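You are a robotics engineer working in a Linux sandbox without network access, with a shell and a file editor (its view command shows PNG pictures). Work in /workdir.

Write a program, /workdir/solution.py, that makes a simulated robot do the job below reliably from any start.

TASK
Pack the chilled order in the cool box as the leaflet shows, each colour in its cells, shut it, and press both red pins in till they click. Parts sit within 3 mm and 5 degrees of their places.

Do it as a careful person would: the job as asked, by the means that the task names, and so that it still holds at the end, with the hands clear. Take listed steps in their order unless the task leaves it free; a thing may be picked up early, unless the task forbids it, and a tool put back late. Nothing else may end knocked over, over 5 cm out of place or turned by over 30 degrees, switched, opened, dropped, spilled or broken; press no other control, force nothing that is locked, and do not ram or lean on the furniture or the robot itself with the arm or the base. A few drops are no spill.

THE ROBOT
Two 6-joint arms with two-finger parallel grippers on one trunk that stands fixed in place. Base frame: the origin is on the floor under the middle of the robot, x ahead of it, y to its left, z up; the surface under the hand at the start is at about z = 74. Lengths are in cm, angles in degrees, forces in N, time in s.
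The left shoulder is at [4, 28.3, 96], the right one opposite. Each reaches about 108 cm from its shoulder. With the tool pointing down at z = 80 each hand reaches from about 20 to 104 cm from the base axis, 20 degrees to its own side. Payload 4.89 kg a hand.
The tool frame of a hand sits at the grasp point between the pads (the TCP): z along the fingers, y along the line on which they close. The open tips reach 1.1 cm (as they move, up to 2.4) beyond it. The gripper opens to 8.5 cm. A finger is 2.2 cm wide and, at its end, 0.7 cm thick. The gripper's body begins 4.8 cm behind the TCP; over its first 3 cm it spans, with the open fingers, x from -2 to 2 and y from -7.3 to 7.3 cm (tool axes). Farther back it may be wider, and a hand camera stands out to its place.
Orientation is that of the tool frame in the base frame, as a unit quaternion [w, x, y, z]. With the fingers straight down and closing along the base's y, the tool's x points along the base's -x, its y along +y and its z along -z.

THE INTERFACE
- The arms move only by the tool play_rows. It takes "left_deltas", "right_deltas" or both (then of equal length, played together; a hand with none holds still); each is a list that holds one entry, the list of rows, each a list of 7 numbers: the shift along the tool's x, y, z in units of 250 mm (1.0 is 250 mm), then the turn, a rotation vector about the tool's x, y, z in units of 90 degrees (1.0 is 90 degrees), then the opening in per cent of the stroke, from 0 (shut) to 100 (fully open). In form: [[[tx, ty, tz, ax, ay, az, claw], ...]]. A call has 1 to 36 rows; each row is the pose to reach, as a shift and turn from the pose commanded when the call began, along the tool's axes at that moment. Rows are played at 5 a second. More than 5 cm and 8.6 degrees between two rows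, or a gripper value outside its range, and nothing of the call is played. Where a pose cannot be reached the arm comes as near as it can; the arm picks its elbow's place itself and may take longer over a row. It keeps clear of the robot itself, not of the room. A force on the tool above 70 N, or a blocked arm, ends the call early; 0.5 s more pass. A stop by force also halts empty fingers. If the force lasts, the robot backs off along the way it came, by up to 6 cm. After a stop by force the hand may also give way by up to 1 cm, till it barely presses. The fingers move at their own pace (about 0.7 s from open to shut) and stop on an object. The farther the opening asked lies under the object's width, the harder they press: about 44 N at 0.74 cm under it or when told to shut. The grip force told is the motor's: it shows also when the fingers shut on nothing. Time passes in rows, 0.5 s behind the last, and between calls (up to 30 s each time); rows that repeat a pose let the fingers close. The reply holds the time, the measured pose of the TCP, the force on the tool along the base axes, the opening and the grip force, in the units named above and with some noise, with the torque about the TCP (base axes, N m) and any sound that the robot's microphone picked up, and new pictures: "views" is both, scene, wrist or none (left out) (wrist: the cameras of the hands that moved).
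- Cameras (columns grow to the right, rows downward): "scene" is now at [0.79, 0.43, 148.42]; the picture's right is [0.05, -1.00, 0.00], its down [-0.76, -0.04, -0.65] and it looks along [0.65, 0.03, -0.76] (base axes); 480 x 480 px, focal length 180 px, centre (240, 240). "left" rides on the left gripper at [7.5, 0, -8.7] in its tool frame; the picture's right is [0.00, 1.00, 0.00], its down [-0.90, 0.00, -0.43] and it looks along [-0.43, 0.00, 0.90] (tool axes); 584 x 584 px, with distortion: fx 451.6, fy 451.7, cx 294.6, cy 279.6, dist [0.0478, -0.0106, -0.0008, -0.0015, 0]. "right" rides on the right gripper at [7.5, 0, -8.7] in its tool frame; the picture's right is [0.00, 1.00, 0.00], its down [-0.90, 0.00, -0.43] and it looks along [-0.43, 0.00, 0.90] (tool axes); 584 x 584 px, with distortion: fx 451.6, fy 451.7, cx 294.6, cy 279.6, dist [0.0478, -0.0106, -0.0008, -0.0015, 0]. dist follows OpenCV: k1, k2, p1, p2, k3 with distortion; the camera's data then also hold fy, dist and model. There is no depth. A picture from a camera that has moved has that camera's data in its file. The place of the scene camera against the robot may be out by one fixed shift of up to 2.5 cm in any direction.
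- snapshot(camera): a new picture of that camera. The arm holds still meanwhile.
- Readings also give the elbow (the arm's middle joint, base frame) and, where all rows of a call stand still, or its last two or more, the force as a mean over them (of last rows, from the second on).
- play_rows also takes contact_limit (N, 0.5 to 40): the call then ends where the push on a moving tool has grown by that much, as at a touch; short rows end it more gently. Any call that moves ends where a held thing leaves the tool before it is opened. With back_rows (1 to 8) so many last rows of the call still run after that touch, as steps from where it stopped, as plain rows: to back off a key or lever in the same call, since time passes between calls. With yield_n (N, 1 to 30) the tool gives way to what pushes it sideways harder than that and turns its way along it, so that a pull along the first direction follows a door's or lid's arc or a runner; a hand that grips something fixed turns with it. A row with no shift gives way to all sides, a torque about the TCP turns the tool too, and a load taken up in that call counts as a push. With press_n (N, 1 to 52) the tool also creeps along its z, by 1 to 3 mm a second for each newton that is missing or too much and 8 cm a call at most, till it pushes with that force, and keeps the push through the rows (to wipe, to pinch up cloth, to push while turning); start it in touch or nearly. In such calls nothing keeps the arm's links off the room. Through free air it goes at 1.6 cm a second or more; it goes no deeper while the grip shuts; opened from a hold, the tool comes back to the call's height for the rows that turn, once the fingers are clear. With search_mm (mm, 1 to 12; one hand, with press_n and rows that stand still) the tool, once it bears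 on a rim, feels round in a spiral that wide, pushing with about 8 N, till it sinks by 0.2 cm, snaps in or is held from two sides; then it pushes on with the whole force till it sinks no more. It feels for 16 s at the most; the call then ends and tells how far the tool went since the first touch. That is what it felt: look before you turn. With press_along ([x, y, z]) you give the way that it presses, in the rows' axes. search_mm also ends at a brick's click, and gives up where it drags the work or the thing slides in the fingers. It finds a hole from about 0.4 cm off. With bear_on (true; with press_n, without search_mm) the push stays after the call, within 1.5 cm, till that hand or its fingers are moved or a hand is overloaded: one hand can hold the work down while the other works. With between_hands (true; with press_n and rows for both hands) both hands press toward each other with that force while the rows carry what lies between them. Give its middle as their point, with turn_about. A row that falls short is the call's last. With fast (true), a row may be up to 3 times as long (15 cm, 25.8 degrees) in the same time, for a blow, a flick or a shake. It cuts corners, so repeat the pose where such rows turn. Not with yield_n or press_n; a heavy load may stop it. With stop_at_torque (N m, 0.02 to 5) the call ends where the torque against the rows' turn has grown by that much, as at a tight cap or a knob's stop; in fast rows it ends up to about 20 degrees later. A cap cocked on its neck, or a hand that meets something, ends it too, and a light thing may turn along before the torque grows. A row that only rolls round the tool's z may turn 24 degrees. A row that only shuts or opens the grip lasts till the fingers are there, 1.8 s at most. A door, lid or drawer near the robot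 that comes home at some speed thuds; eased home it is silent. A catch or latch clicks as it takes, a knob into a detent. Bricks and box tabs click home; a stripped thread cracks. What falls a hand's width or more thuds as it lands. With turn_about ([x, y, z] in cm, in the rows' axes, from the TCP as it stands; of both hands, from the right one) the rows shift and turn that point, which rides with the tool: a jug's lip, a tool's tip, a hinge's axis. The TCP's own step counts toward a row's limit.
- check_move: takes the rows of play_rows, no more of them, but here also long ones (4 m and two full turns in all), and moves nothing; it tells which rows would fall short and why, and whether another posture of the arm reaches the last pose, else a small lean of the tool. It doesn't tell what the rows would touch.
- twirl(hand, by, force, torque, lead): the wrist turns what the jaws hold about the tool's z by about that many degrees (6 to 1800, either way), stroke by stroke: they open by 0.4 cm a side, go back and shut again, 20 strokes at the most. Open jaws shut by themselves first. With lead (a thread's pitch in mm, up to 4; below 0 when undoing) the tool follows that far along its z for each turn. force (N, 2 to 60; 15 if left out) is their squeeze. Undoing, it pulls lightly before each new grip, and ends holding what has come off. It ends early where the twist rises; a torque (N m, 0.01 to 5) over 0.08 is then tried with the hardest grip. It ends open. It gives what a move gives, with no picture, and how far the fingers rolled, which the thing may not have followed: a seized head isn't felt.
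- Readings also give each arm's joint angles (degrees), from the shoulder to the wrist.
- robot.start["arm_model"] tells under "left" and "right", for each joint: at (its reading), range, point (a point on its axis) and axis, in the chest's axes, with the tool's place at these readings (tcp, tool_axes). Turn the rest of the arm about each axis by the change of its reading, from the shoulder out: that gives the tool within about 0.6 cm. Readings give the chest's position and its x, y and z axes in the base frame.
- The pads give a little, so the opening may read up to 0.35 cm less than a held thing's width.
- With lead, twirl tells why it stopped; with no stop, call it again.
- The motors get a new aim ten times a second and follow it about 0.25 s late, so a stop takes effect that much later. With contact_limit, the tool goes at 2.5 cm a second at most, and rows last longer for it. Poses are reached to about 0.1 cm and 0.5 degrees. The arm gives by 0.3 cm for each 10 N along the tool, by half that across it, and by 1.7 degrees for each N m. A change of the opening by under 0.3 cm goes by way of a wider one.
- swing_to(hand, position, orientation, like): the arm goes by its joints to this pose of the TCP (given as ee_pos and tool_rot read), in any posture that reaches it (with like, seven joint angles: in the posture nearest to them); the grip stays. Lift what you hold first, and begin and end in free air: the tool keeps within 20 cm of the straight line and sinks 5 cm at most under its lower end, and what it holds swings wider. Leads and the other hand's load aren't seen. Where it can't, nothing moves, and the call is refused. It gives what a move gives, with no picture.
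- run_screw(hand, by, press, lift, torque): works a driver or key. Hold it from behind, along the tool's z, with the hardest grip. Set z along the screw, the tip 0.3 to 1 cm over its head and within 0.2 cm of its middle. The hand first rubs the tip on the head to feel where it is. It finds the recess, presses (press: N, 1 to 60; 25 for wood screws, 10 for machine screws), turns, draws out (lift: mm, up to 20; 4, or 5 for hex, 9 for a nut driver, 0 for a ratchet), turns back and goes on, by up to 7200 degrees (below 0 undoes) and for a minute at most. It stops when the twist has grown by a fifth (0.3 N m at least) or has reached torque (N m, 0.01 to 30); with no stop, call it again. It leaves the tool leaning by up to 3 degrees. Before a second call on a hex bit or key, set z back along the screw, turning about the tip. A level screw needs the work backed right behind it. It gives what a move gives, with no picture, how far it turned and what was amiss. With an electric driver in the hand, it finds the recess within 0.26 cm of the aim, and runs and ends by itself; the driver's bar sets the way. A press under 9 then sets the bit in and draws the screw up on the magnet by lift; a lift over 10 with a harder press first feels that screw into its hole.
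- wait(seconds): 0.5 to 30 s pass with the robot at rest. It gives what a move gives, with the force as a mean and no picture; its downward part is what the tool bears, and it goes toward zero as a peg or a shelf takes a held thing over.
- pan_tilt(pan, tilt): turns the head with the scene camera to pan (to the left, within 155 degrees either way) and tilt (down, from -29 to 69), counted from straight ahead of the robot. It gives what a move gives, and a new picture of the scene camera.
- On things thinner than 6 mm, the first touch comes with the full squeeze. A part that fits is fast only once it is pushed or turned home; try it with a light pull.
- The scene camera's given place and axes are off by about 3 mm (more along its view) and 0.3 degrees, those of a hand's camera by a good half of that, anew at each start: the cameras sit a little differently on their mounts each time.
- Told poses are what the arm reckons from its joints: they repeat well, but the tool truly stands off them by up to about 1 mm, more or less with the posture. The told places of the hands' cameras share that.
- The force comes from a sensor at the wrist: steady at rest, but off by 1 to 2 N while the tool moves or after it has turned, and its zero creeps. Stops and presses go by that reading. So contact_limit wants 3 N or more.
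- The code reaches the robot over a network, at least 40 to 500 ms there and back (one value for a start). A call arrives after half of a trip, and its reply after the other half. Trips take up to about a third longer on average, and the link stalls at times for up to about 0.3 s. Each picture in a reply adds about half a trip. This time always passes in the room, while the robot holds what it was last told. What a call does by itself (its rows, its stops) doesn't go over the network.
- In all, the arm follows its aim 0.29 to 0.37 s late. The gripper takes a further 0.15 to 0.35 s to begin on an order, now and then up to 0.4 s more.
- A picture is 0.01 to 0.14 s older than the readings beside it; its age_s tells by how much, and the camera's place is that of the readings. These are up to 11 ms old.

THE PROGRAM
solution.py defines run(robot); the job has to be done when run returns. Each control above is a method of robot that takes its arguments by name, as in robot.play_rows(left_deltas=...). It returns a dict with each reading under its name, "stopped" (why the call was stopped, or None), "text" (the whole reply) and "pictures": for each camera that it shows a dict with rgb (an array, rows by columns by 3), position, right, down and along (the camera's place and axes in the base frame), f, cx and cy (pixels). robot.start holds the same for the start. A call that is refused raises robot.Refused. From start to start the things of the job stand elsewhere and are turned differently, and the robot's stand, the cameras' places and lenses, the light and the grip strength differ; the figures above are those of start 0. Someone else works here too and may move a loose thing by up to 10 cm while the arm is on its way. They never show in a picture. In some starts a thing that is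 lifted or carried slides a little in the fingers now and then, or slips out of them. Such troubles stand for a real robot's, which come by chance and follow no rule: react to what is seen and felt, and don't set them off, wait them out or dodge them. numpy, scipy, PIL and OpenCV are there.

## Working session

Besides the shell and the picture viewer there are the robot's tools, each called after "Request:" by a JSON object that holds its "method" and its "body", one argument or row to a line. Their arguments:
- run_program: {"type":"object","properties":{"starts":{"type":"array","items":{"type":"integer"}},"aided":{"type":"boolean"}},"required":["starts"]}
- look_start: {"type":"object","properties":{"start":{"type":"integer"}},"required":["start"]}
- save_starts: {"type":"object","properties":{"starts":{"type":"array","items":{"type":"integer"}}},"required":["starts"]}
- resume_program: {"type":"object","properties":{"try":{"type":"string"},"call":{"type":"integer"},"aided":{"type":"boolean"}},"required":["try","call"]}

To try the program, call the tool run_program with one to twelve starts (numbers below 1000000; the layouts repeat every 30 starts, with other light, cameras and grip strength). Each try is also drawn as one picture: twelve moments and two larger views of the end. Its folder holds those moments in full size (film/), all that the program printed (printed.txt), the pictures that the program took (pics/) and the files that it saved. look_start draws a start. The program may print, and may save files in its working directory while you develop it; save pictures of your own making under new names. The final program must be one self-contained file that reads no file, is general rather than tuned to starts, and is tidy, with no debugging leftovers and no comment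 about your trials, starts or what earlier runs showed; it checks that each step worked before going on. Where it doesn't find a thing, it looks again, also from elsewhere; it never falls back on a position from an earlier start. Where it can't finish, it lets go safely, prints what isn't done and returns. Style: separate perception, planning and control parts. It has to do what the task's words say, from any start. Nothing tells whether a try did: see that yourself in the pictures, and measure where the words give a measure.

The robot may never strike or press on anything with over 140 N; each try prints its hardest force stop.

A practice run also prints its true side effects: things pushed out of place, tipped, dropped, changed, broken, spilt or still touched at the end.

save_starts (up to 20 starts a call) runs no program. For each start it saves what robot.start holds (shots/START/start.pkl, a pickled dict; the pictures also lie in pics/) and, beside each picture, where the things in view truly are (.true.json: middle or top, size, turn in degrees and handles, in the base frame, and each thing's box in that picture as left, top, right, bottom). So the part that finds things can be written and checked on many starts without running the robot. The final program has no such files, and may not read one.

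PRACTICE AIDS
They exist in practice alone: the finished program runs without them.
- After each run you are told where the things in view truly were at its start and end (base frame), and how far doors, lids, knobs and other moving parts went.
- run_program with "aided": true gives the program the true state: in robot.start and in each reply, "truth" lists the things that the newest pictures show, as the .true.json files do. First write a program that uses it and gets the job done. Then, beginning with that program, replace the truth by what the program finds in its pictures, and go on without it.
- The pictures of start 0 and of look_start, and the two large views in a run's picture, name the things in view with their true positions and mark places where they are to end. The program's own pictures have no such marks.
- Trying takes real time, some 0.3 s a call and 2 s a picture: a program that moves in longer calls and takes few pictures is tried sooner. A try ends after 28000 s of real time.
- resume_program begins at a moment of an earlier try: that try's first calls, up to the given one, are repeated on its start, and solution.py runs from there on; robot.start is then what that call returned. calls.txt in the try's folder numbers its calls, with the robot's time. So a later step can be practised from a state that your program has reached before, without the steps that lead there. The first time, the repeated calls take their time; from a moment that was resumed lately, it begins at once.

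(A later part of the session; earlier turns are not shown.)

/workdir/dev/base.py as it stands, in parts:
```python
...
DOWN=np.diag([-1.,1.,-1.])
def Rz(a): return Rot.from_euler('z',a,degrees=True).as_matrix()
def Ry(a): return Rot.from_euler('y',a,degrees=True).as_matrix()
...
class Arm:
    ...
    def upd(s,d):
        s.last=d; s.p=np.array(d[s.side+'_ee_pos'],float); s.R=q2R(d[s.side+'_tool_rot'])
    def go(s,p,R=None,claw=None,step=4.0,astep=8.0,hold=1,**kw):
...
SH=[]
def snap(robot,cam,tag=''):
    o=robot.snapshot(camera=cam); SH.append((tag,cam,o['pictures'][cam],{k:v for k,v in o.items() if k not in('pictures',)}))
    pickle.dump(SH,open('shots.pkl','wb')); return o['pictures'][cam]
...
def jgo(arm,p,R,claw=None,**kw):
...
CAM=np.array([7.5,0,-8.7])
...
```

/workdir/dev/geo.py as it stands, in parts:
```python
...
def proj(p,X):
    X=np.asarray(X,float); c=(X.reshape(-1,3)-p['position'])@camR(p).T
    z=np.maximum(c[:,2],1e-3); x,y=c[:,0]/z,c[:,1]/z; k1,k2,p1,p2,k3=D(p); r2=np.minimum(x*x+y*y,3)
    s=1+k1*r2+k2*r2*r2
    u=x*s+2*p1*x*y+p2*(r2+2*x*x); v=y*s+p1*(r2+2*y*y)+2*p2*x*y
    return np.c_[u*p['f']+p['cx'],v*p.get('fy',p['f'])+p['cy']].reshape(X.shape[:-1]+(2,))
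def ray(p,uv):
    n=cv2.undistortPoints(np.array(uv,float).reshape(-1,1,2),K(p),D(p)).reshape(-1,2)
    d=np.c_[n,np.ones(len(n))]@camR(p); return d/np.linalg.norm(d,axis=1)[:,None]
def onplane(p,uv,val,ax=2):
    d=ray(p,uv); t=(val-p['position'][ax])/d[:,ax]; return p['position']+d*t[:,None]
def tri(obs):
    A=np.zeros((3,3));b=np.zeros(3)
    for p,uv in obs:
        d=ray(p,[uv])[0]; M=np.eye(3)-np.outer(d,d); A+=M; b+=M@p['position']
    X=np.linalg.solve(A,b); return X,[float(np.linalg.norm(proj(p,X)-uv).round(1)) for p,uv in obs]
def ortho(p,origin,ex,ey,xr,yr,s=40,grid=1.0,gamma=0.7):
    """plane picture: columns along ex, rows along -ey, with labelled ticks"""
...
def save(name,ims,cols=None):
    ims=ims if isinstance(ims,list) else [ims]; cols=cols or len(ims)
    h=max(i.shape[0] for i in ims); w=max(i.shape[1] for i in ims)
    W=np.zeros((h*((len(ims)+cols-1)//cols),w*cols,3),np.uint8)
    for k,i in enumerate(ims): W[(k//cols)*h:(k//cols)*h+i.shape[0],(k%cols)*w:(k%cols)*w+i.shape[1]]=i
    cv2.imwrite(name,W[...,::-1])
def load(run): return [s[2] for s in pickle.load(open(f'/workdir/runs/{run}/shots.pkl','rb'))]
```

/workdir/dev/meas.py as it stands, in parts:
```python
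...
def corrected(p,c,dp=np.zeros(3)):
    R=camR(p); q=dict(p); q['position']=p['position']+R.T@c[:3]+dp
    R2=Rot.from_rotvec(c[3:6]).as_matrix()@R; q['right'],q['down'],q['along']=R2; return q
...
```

View /workdir/tmp/m.png

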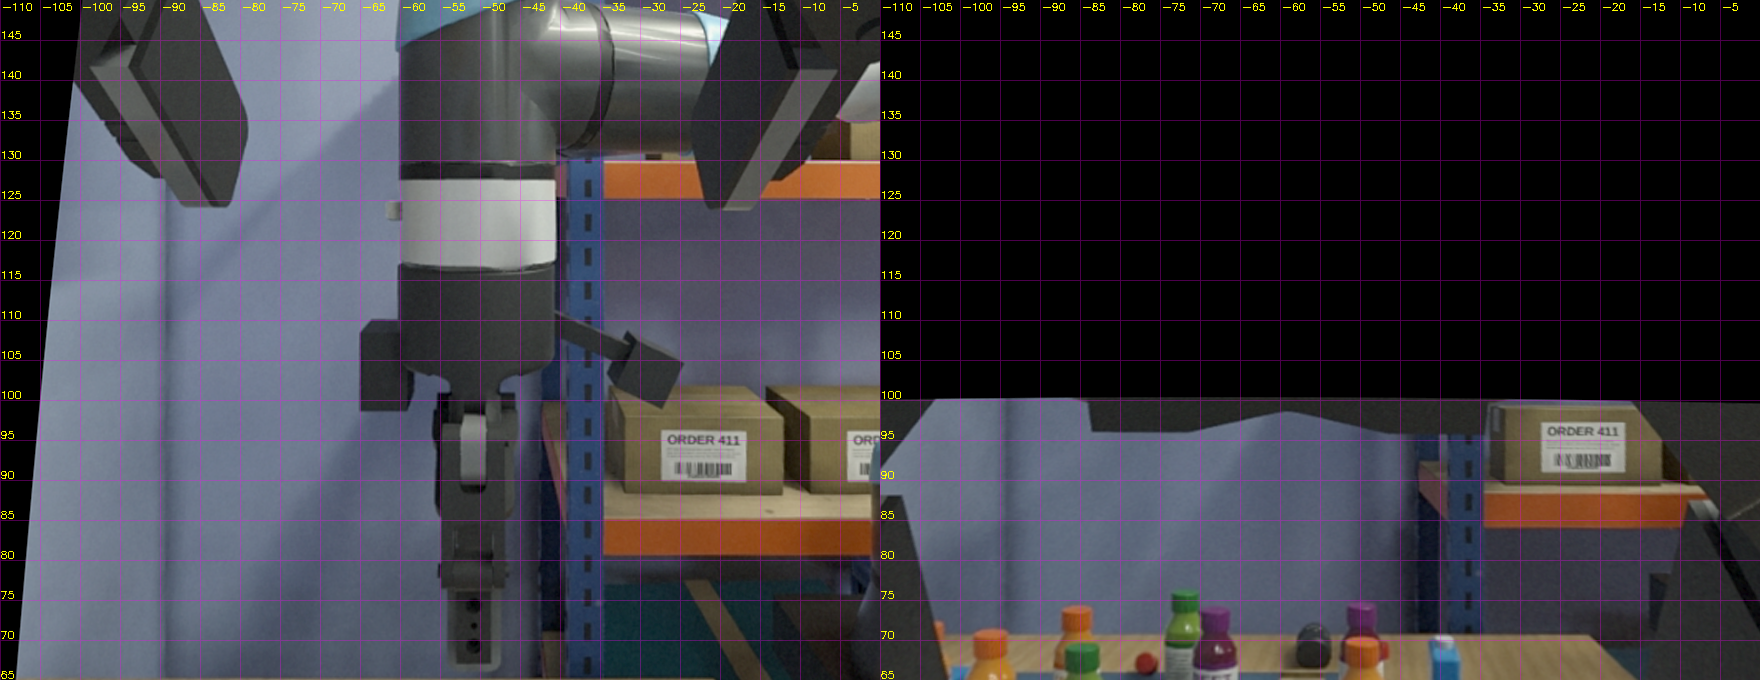

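```bash
cd /workdir; cat dev/base.py > solution.py; cat >> solution.py <<'E'
def run(robot):
    L=Arm(robot,'left'); R=Arm(robot,'right')
    for pan,tilt in[(-45,30),(-45,0),(0,0),(45,30)]:
        o=robot.pan_tilt(pan=pan,tilt=tilt); SH.append(('scene','scene',o['pictures']['scene'],{}))
    robot.pan_tilt(pan=0,tilt=45)
    jgo(R,[42,-22,108],DOWN)
    def V(arm,tag,cam,az,lean):
        Rm=Rz(az)@Ry(-lean)@DOWN
        if jgo(arm,np.array(cam)-Rm@CAM,Rm) is not None: snap(robot,arm.side,tag)
    V(L,'room',[75,25,115],-110,55)
    V(L,'room',[75,0,115],-120,55)
    V(L,'room',[60,35,115],-40,45)
    V(L,'room',[75,50,112],-70,35)
    V(L,'room',[60,35,125],0,55)
    V(L,'room',[50,35,115],0,0)
    V(L,'room',[35,35,115],0,0)
    for c in (100,66,28,0):
        jgo(L,[42,22,82],DOWN,claw=c); L.go(L.p,hold=5)
        jgo(L,[42,22,77.5],DOWN)
        o=L.go([42,22,74],step=.25,contact_limit=4); 
        w=robot.wait(seconds=.5)
        print(c,o['stopped'],o['left_grip_width'],o['left_ee_pos'],o['left_contact_force'],w['left_ee_pos'],w['left_contact_force'])
        L.upd(w); L.go([42,22,80])
    print(o['text'])
    for name,xy,z in[('mat',[79,34],75.2),('floor',[74.3,12],76.7),('ear',[74.3,26.6],82.6)]:
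        jgo(L,[*L.p[:2],92],DOWN); jgo(L,[*xy,92],DOWN); jgo(L,[*xy,z+3.3],DOWN)
        o=L.go([*xy,z],step=.25,contact_limit=4); w=robot.wait(seconds=.5)
        print(name,o['stopped'],o['left_ee_pos'],o['left_contact_force'],w['left_ee_pos'],w['left_contact_force']); L.upd(w)
    jgo(L,[*L.p[:2],100],DOWN)
    print(robot.check_move(left_deltas=[[[0,0,-.1,0,0,0,0],[-2,0,0,0,0,0,0]]])['text'])
E
cd dev; python3 - <<'E'
from meas import *
A=load('004_start0'); _,calL=pickle.load(open('/workdir/tmp/boxfit.pkl','rb'))
L=lambda i:corrected(A[i],calL)
save('/workdir/tmp/m.png',[ortho(L(i),[50,-10,108],[-1,0,0],[0,0,1],(-9,9),(-3,15),s=32,gamma=.45) for i in(42,44)]+[ortho(L(40),[50,-10,108],[-1,0,0],[0,0,1],(-8,14),(-3,31),s=17,gamma=.45)])
E
```

```text
(no output)
```

Request:
{"method": "run_program", "body": {
  "starts": [0],
  "aided": true
}}

```text
start 0: the program ran to its end; ended at 115 s after 64 calls; force stops 0; side effects: none; picture: runs/005_start0/film.png
truly, at the start (base frame, cm): cool box lid middle [55.7, 37.1, 78.8], turned 180.0 degrees; ice block middle [47.8, 5.6, 78.5], turned 44.0 degrees; ice block middle [45.3, -5.6, 76.8], turned -81.0 degrees; ice block middle [91.9, -28.7, 75.0], turned -105.0 degrees; ice block middle [45.8, -14.4, 78.5], turned 177.0 degrees; brown grid strip middle [60.3, 20.5, 77.7], turned -90.0 degrees; yellow grid strip middle [60.3, 4.0, 77.7], turned -90.0 degrees; brown grid strip middle [55.3, 20.5, 77.7], turned -90.0 degrees; yellow grid strip middle [55.3, 4.0, 77.7], turned -90.0 degrees; carrot juice bottle middle [79.6, -12.1, 79.6], turned 158.0 degrees; kale juice bottle middle [72.0, -8.7, 79.6], turned 138.0 degrees; carrot juice bottle middle [52.2, -10.0, 79.6], turned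 -76.0 degrees; beet juice bottle middle [63.8, -19.7, 79.6], turned 174.0 degrees; temperature logger middle [55.8, -39.7, 75.7], turned -180.0 degrees; beet juice bottle middle [51.8, -21.3, 79.6], turned 39.0 degrees; carrot juice bottle middle [75.1, -19.7, 79.6], turned -175.0 degrees
truly, at the end (base frame, cm): cool box lid middle [55.7, 37.1, 78.8], turned 180.0 degrees; ice block middle [47.8, 5.6, 78.5], turned 44.0 degrees; ice block middle [45.3, -5.6, 76.8], turned -81.0 degrees; ice block middle [91.9, -28.7, 75.0], turned -105.0 degrees; ice block middle [45.8, -14.4, 78.5], turned 177.0 degrees; brown grid strip middle [60.3, 20.5, 77.7], turned -90.0 degrees; yellow grid strip middle [60.3, 4.0, 77.7], turned -90.0 degrees; brown grid strip middle [55.3, 20.5, 77.7], turned -90.0 degrees; yellow grid strip middle [55.3, 4.0, 77.7], turned -90.0 degrees; carrot juice bottle middle [79.6, -12.1, 79.6], turned 158.0 degrees; kale juice bottle middle [72.0, -8.7, 79.6], turned 138.0 degrees; carrot juice bottle middle [52.2, -10.0, 79.6], turned -76.0 degrees; beet juice bottle middle [63.8, -19.7, 79.6], turned 174.0 degrees; temperature logger middle [55.8, -39.7, 75.7], turned -180.0 degrees; beet juice bottle middle [51.8, -21.3, 79.6], turned 39.0 degrees; carrot juice bottle middle [75.1, -19.7, 79.6], turned -175.0 degrees
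commanded pose now lies on the row's line, as far along as the tool got 5.64 [42.05, 21.96, 75.96] [0.4, -1.1, 0.5] [42.05, 21.96, 75.96] [0.7, -0.8, 0.2]
28 stopped in row 7 (left hand): the force on the tool changed by as much as was asked; the commanded pose now lies on the row's line, as far along as the tool got 2.44 [42.0, 21.99, 76.38] [-0.1, 0.1, 1.4] [41.99, 21.99, 76.38] [-0.4, 0.3, 0.9]
0 stopped in row 7 (left hand): the force on the tool changed by as much as was asked; the commanded pose now lies on the row's line, as far along as the tool got 0.0 [42.02, 21.99, 76.39] [0.9, 0.2, 0.2] [42.03, 21.99, 76.39] [0.5, 0.3, -0.4]
t: 84.2
left_ee_pos: [42.02, 21.99, 76.39]
left_tool_rot: [-0.001, 0.002, 1.0, -0.001]
left_contact_force: [0.9, 0.2, 0.2]
left_ft_torque: [-0.04, 0.11, -0.01]
left_grip_width: 0.0
left_grasp_force: 32.5
left_joint angles: [10.1, 17.9, 0.0, 138.1, 156.0, 89.9, 9.9]
left_elbow: [18.79, 39.02, 136.41]
right_ee_pos: [42.0, -21.98, 108.06]
right_tool_rot: [0.001, -0.001, 1.0, -0.001]
right_contact_force: [0.3, -0.3, -0.3]
right_ft_torque: [0.03, 0.05, -0.01]
right_grip_width: 8.51
right_grasp_force: 0.0
right_joint angles: [10.2, -13.5, 0.0, 110.9, 97.5, 90.1, 10.1]
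right_elbow: [-3.9, -43.11, 137.29]
left joints allow a turn about the tool's z of: [180.0, -160.0]
chest position: [0.0, -0.0, 96.02]
chest axes: [[1.0, 0.0, 0.0], [0.0, 1.0, 0.0], [0.0, 0.0, 1.0]]
head pan, tilt: [0.0, 44.9]
stopped in row 7 (left hand): the force on the tool changed by as much as was asked; the commanded pose now lies on the row's line, as far along as the tool got
mat stopped in row 7 (left hand): the force on the tool changed by as much as was asked; the commanded pose now lies on the row's line, as far along as the tool got [79.0, 33.95, 77.56] [-0.2, -0.4, 0.5] [79.0, 33.95, 77.56] [-0.2, -0.2, 0.4]
floor stopped in row 7 (left hand): the force on the tool changed by as much as was asked; the commanded pose now lies on the row's line, as far along as the tool got [74.3, 11.98, 79.17] [-0.1, 0.4, 0.9] [74.3, 11.98, 79.17] [0.0, 0.5, -0.1]
ear stopped in row 5 (left hand): the force on the tool changed by as much as was asked; the commanded pose now lies on the row's line, as far along as the tool got [74.33, 26.55, 85.18] [-1.2, 0.1, 0.3] [74.33, 26.55, 85.18] [-0.3, 0.3, 0.1]
left hand would fall short: row 2 (row 2: joint 3 at its end (1 is at the shoulder); short by 32.5 cm and 0.0 degrees; no clear posture reaches the last pose from here)
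```

View /workdir/tmp/m.png

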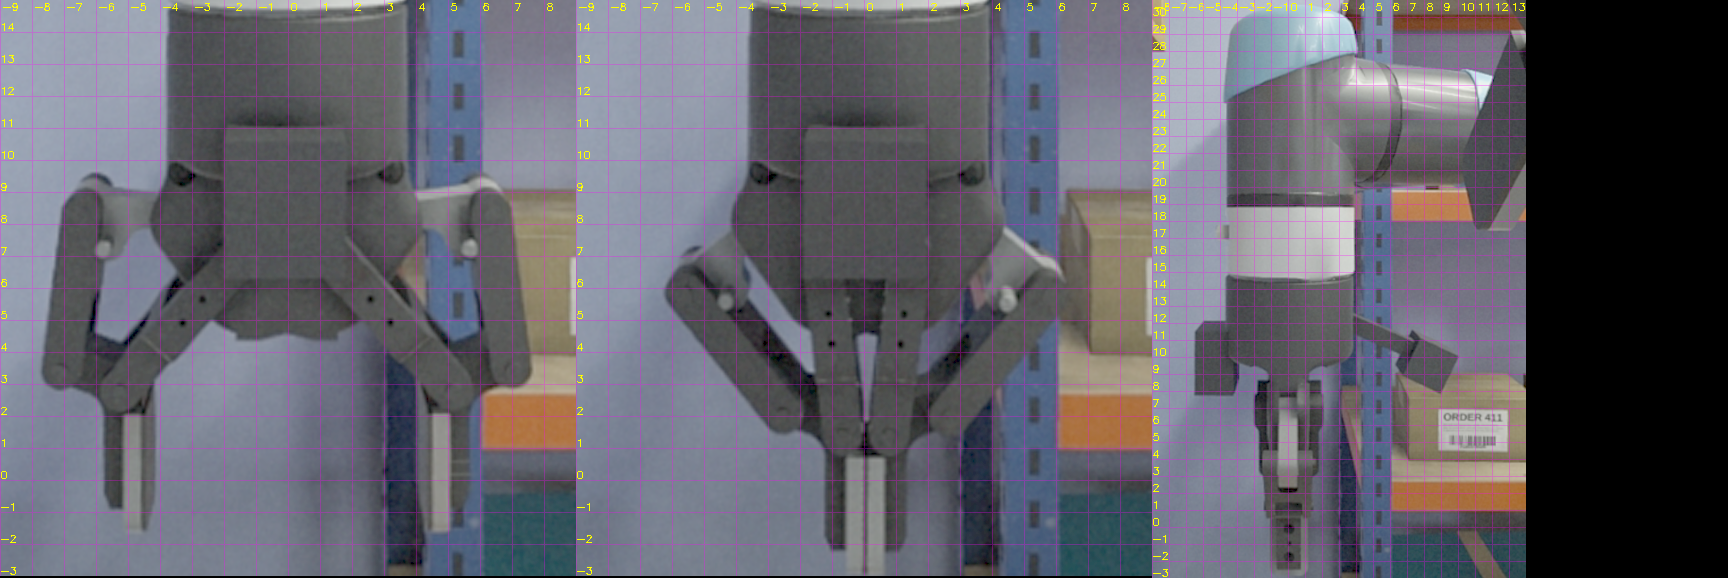

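```bash
cd /workdir/dev; head -c 420 ../runs/005_start0/printed.txt; python3 - <<'E'
from meas import *
A=load('005_start0'); print(len(A))
ims=[(255*(p['rgb']/255.)**.7).astype(np.uint8) for p in A]
ims=[i if k<4 else i[::-1,::-1].copy() for k,i in enumerate(ims)]
save('/workdir/tmp/m.png',[ims[k] for k in(1,4,5,6,7,8)],3)
E
```

```text
100 stopped in row 13 (left hand): the force on the tool changed by as much as was asked; the commanded pose now lies on the row's line, as far along as the tool got 8.51 [42.06, 21.95, 75.06] [0.4, -1.1, 1.3] [42.05, 21.95, 75.07] [0.1, -0.8, 1.3]
66 stopped in row 9 (left hand): the force on the tool changed by as much as was asked; the commanded pose now lies on the row's line, as far along as the tool got 5.64 [411
```

View /workdir/tmp/m.png

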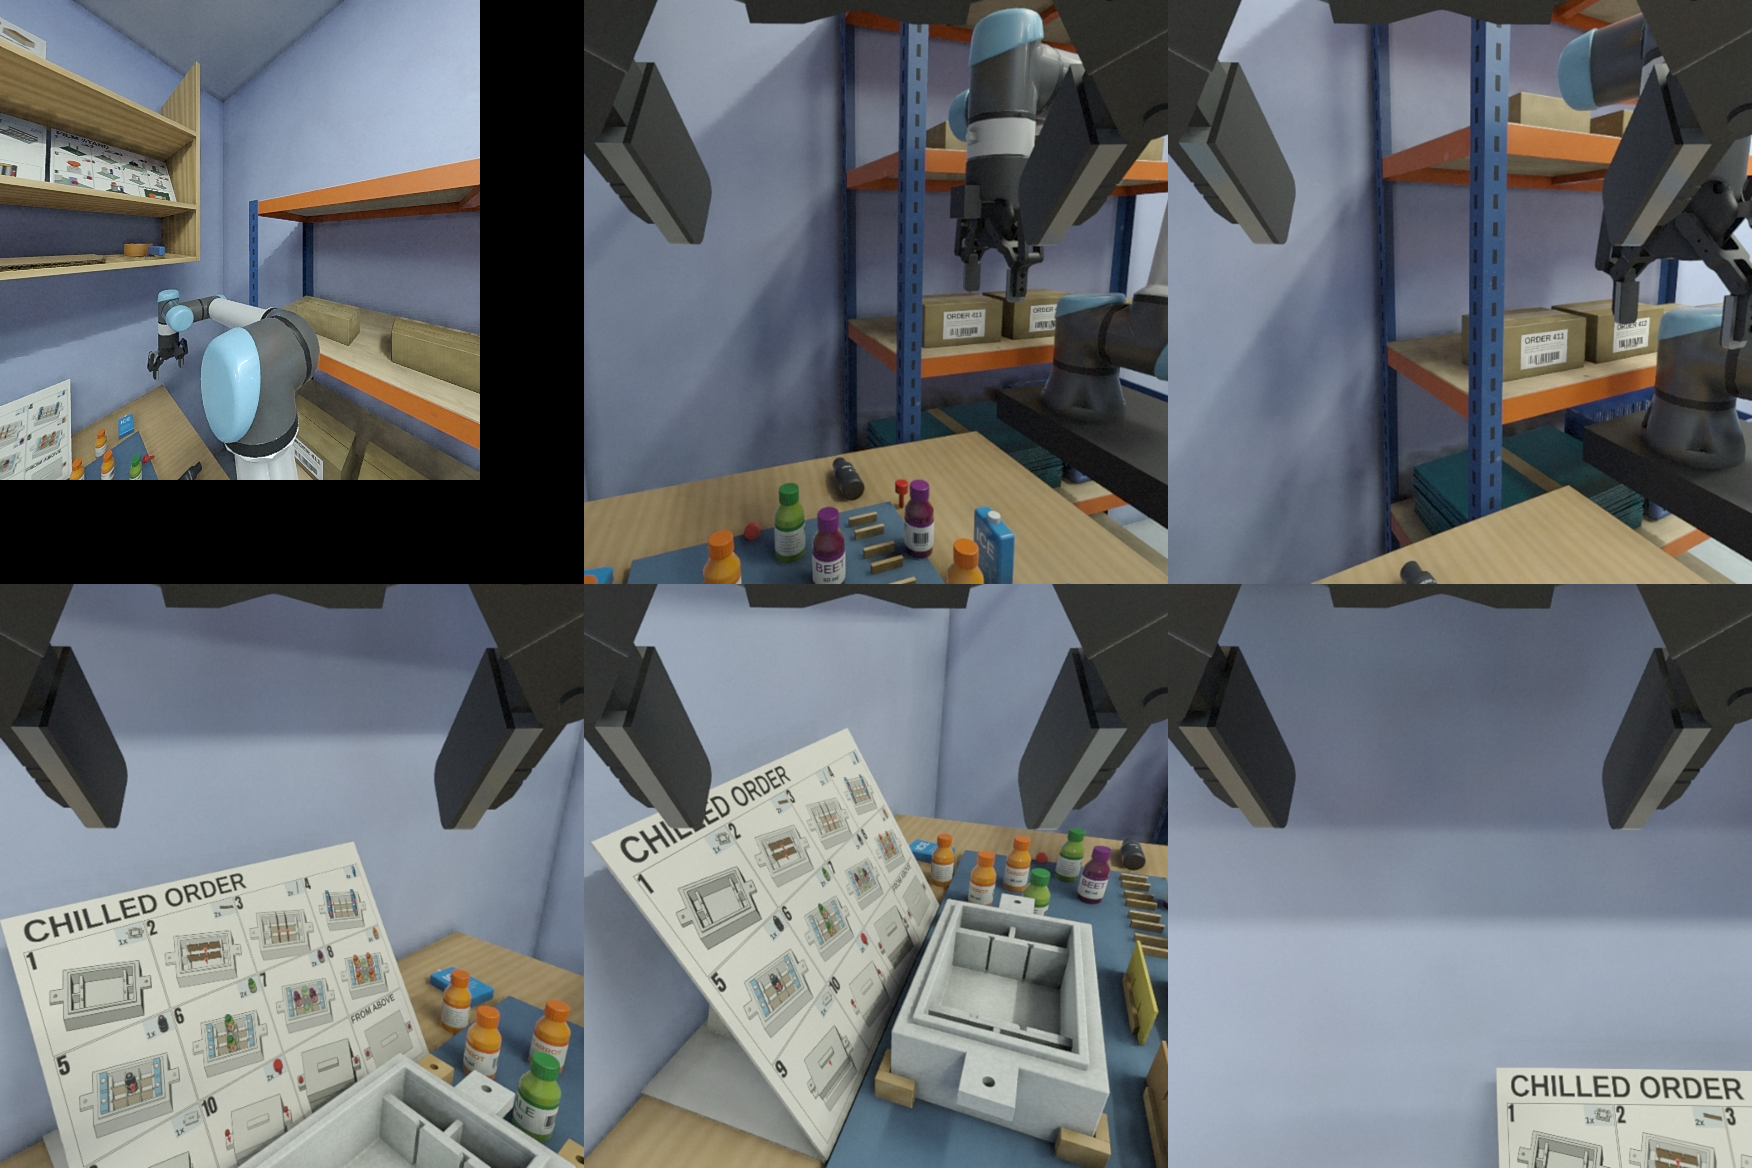

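```bash
cd /workdir/dev; cat > m_room2.py <<'E'
from meas import *
import json
A=load('005_start0'); A4=load('004_start0'); _,calL=pickle.load(open('/workdir/tmp/boxfit.pkl','rb'))
L=lambda i:corrected(A[i],calL)
def r(u,v): return (583-u%584,583-v%584)
c=np.array([74.3,12,0])
def T(n,*obs):
    X,e=tri(list(obs)); print(n,X-c,e)
T('leaflet TR',(L(6),r(354,843)),(L(7),r(849,729)))
T('leaflet TL',(L(6),r(0,919)),(L(7),r(592,842)),(L(8),r(1496,1068)))
print('leaflet BL',onplane(L(7),[r(826,1160)],74.3)-c)
T('rack upright/beam front right',(L(4),r(925,163)),(L(5),r(1508,143)))
T('rack rear beam',(L(4),r(849,172)),(L(5),r(1385,158)))
T('rack low beam',(L(4),r(922,360)),(L(5),r(1503,395)))
print('table near right corner',onplane(L(4),[r(974,432)],74)-c,onplane(L(5),[r(1570,487)],74)-c)
print('table far right corner',onplane(L(6),[r(458,931)],74)-c)
P=corrected(A4[19],calL); print('board left',onplane(P,[r(172,818),r(72,1071)],75.2)-c, 'table far',onplane(P,[r(250,762),r(0,860)],74)-c)
T('wall corner',(L(6),r(555,850)),(L(7),r(941,760)))
for p,uv in((L(6),r(555,850)),(L(7),r(941,760)),(L(4),r(584+2,400))): print(p['position']-c,ray(p,[uv]))
print('shelf',tri([(A[1],(200,262)),(corrected(A4[36],calL),(583-131/.75,583-64/.75))])[0]-c)
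# overlay on scene pictures
ims=[]
for s in(2,3,13,7):
    d=pickle.load(open(f'../shots/{s}/start.pkl','rb')); p=d['pictures']['scene']
    t=[x for x in json.load(open(f'../shots/{s}/pics/000_scene.true.json'))['things'] if 'brown' in x['name']][0]['centre']
    cc=np.array([t[0]+14,t[1]-8.5,0]); im=(255*(p['rgb']/255.)**.7).astype(np.uint8)
    for a,b in[((-34.5,-64,0),(-34.5,-64,180)),((-39,-64,88),(-100,-64,88)),((-51,-59,74),(26,-59,74)),((-51,-59,74),(-51,45,74)),((26,-59,74),(26,45,74)),((15,-52,139),(15,60,139))]:
        for u,v in proj(p,np.linspace(a,b,40)+cc): 
            if abs(u)<1e3 and abs(v)<1e3: cv2.circle(im,(int(u),int(v)),1,(255,0,255),-1)
    ims.append(im)
save('/workdir/tmp/m.png',ims)
E
python3 m_room2.py
```

```text
leaflet TR [ 25.84 -22.62 100.32] [0.1, 0.0]
leaflet TL [ 26.25  18.98 100.5 ] [1.3, 0.7, 0.6]
leaflet BL [[11.46 18.92 74.3 ]]
rack upright/beam front right [-37.84 -64.16 126.63] [0.4, 0.5]
rack rear beam [ -35.24 -102.84  129.28] [0.1, 0.2]
rack low beam [-39.47 -66.75  88.93] [2.2, 2.9]
table near right corner [[-48.49 -61.31  74.  ]] [[-49.06 -61.14  74.  ]]
table far right corner [[ 29.98 -61.77  74.  ]]
board left [[ 10.39  39.67  75.2 ]
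 [-23.15  39.62  75.2 ]] table far [[30.07 31.23 74.  ]
 [ 2.9  57.76 74.  ]]
wall corner [ 26.62 -94.46  83.16] [16.0, 13.8]
[-14.46  22.96 115.27] [[ 0.32 -0.92 -0.22]]
[  0.48  38.05 112.22] [[ 0.19 -0.95 -0.24]]
[  0.61  13.28 115.25] [[ 0.22 -0.92 -0.31]]
shelf [ -7.11 -63.34 148.31]
```

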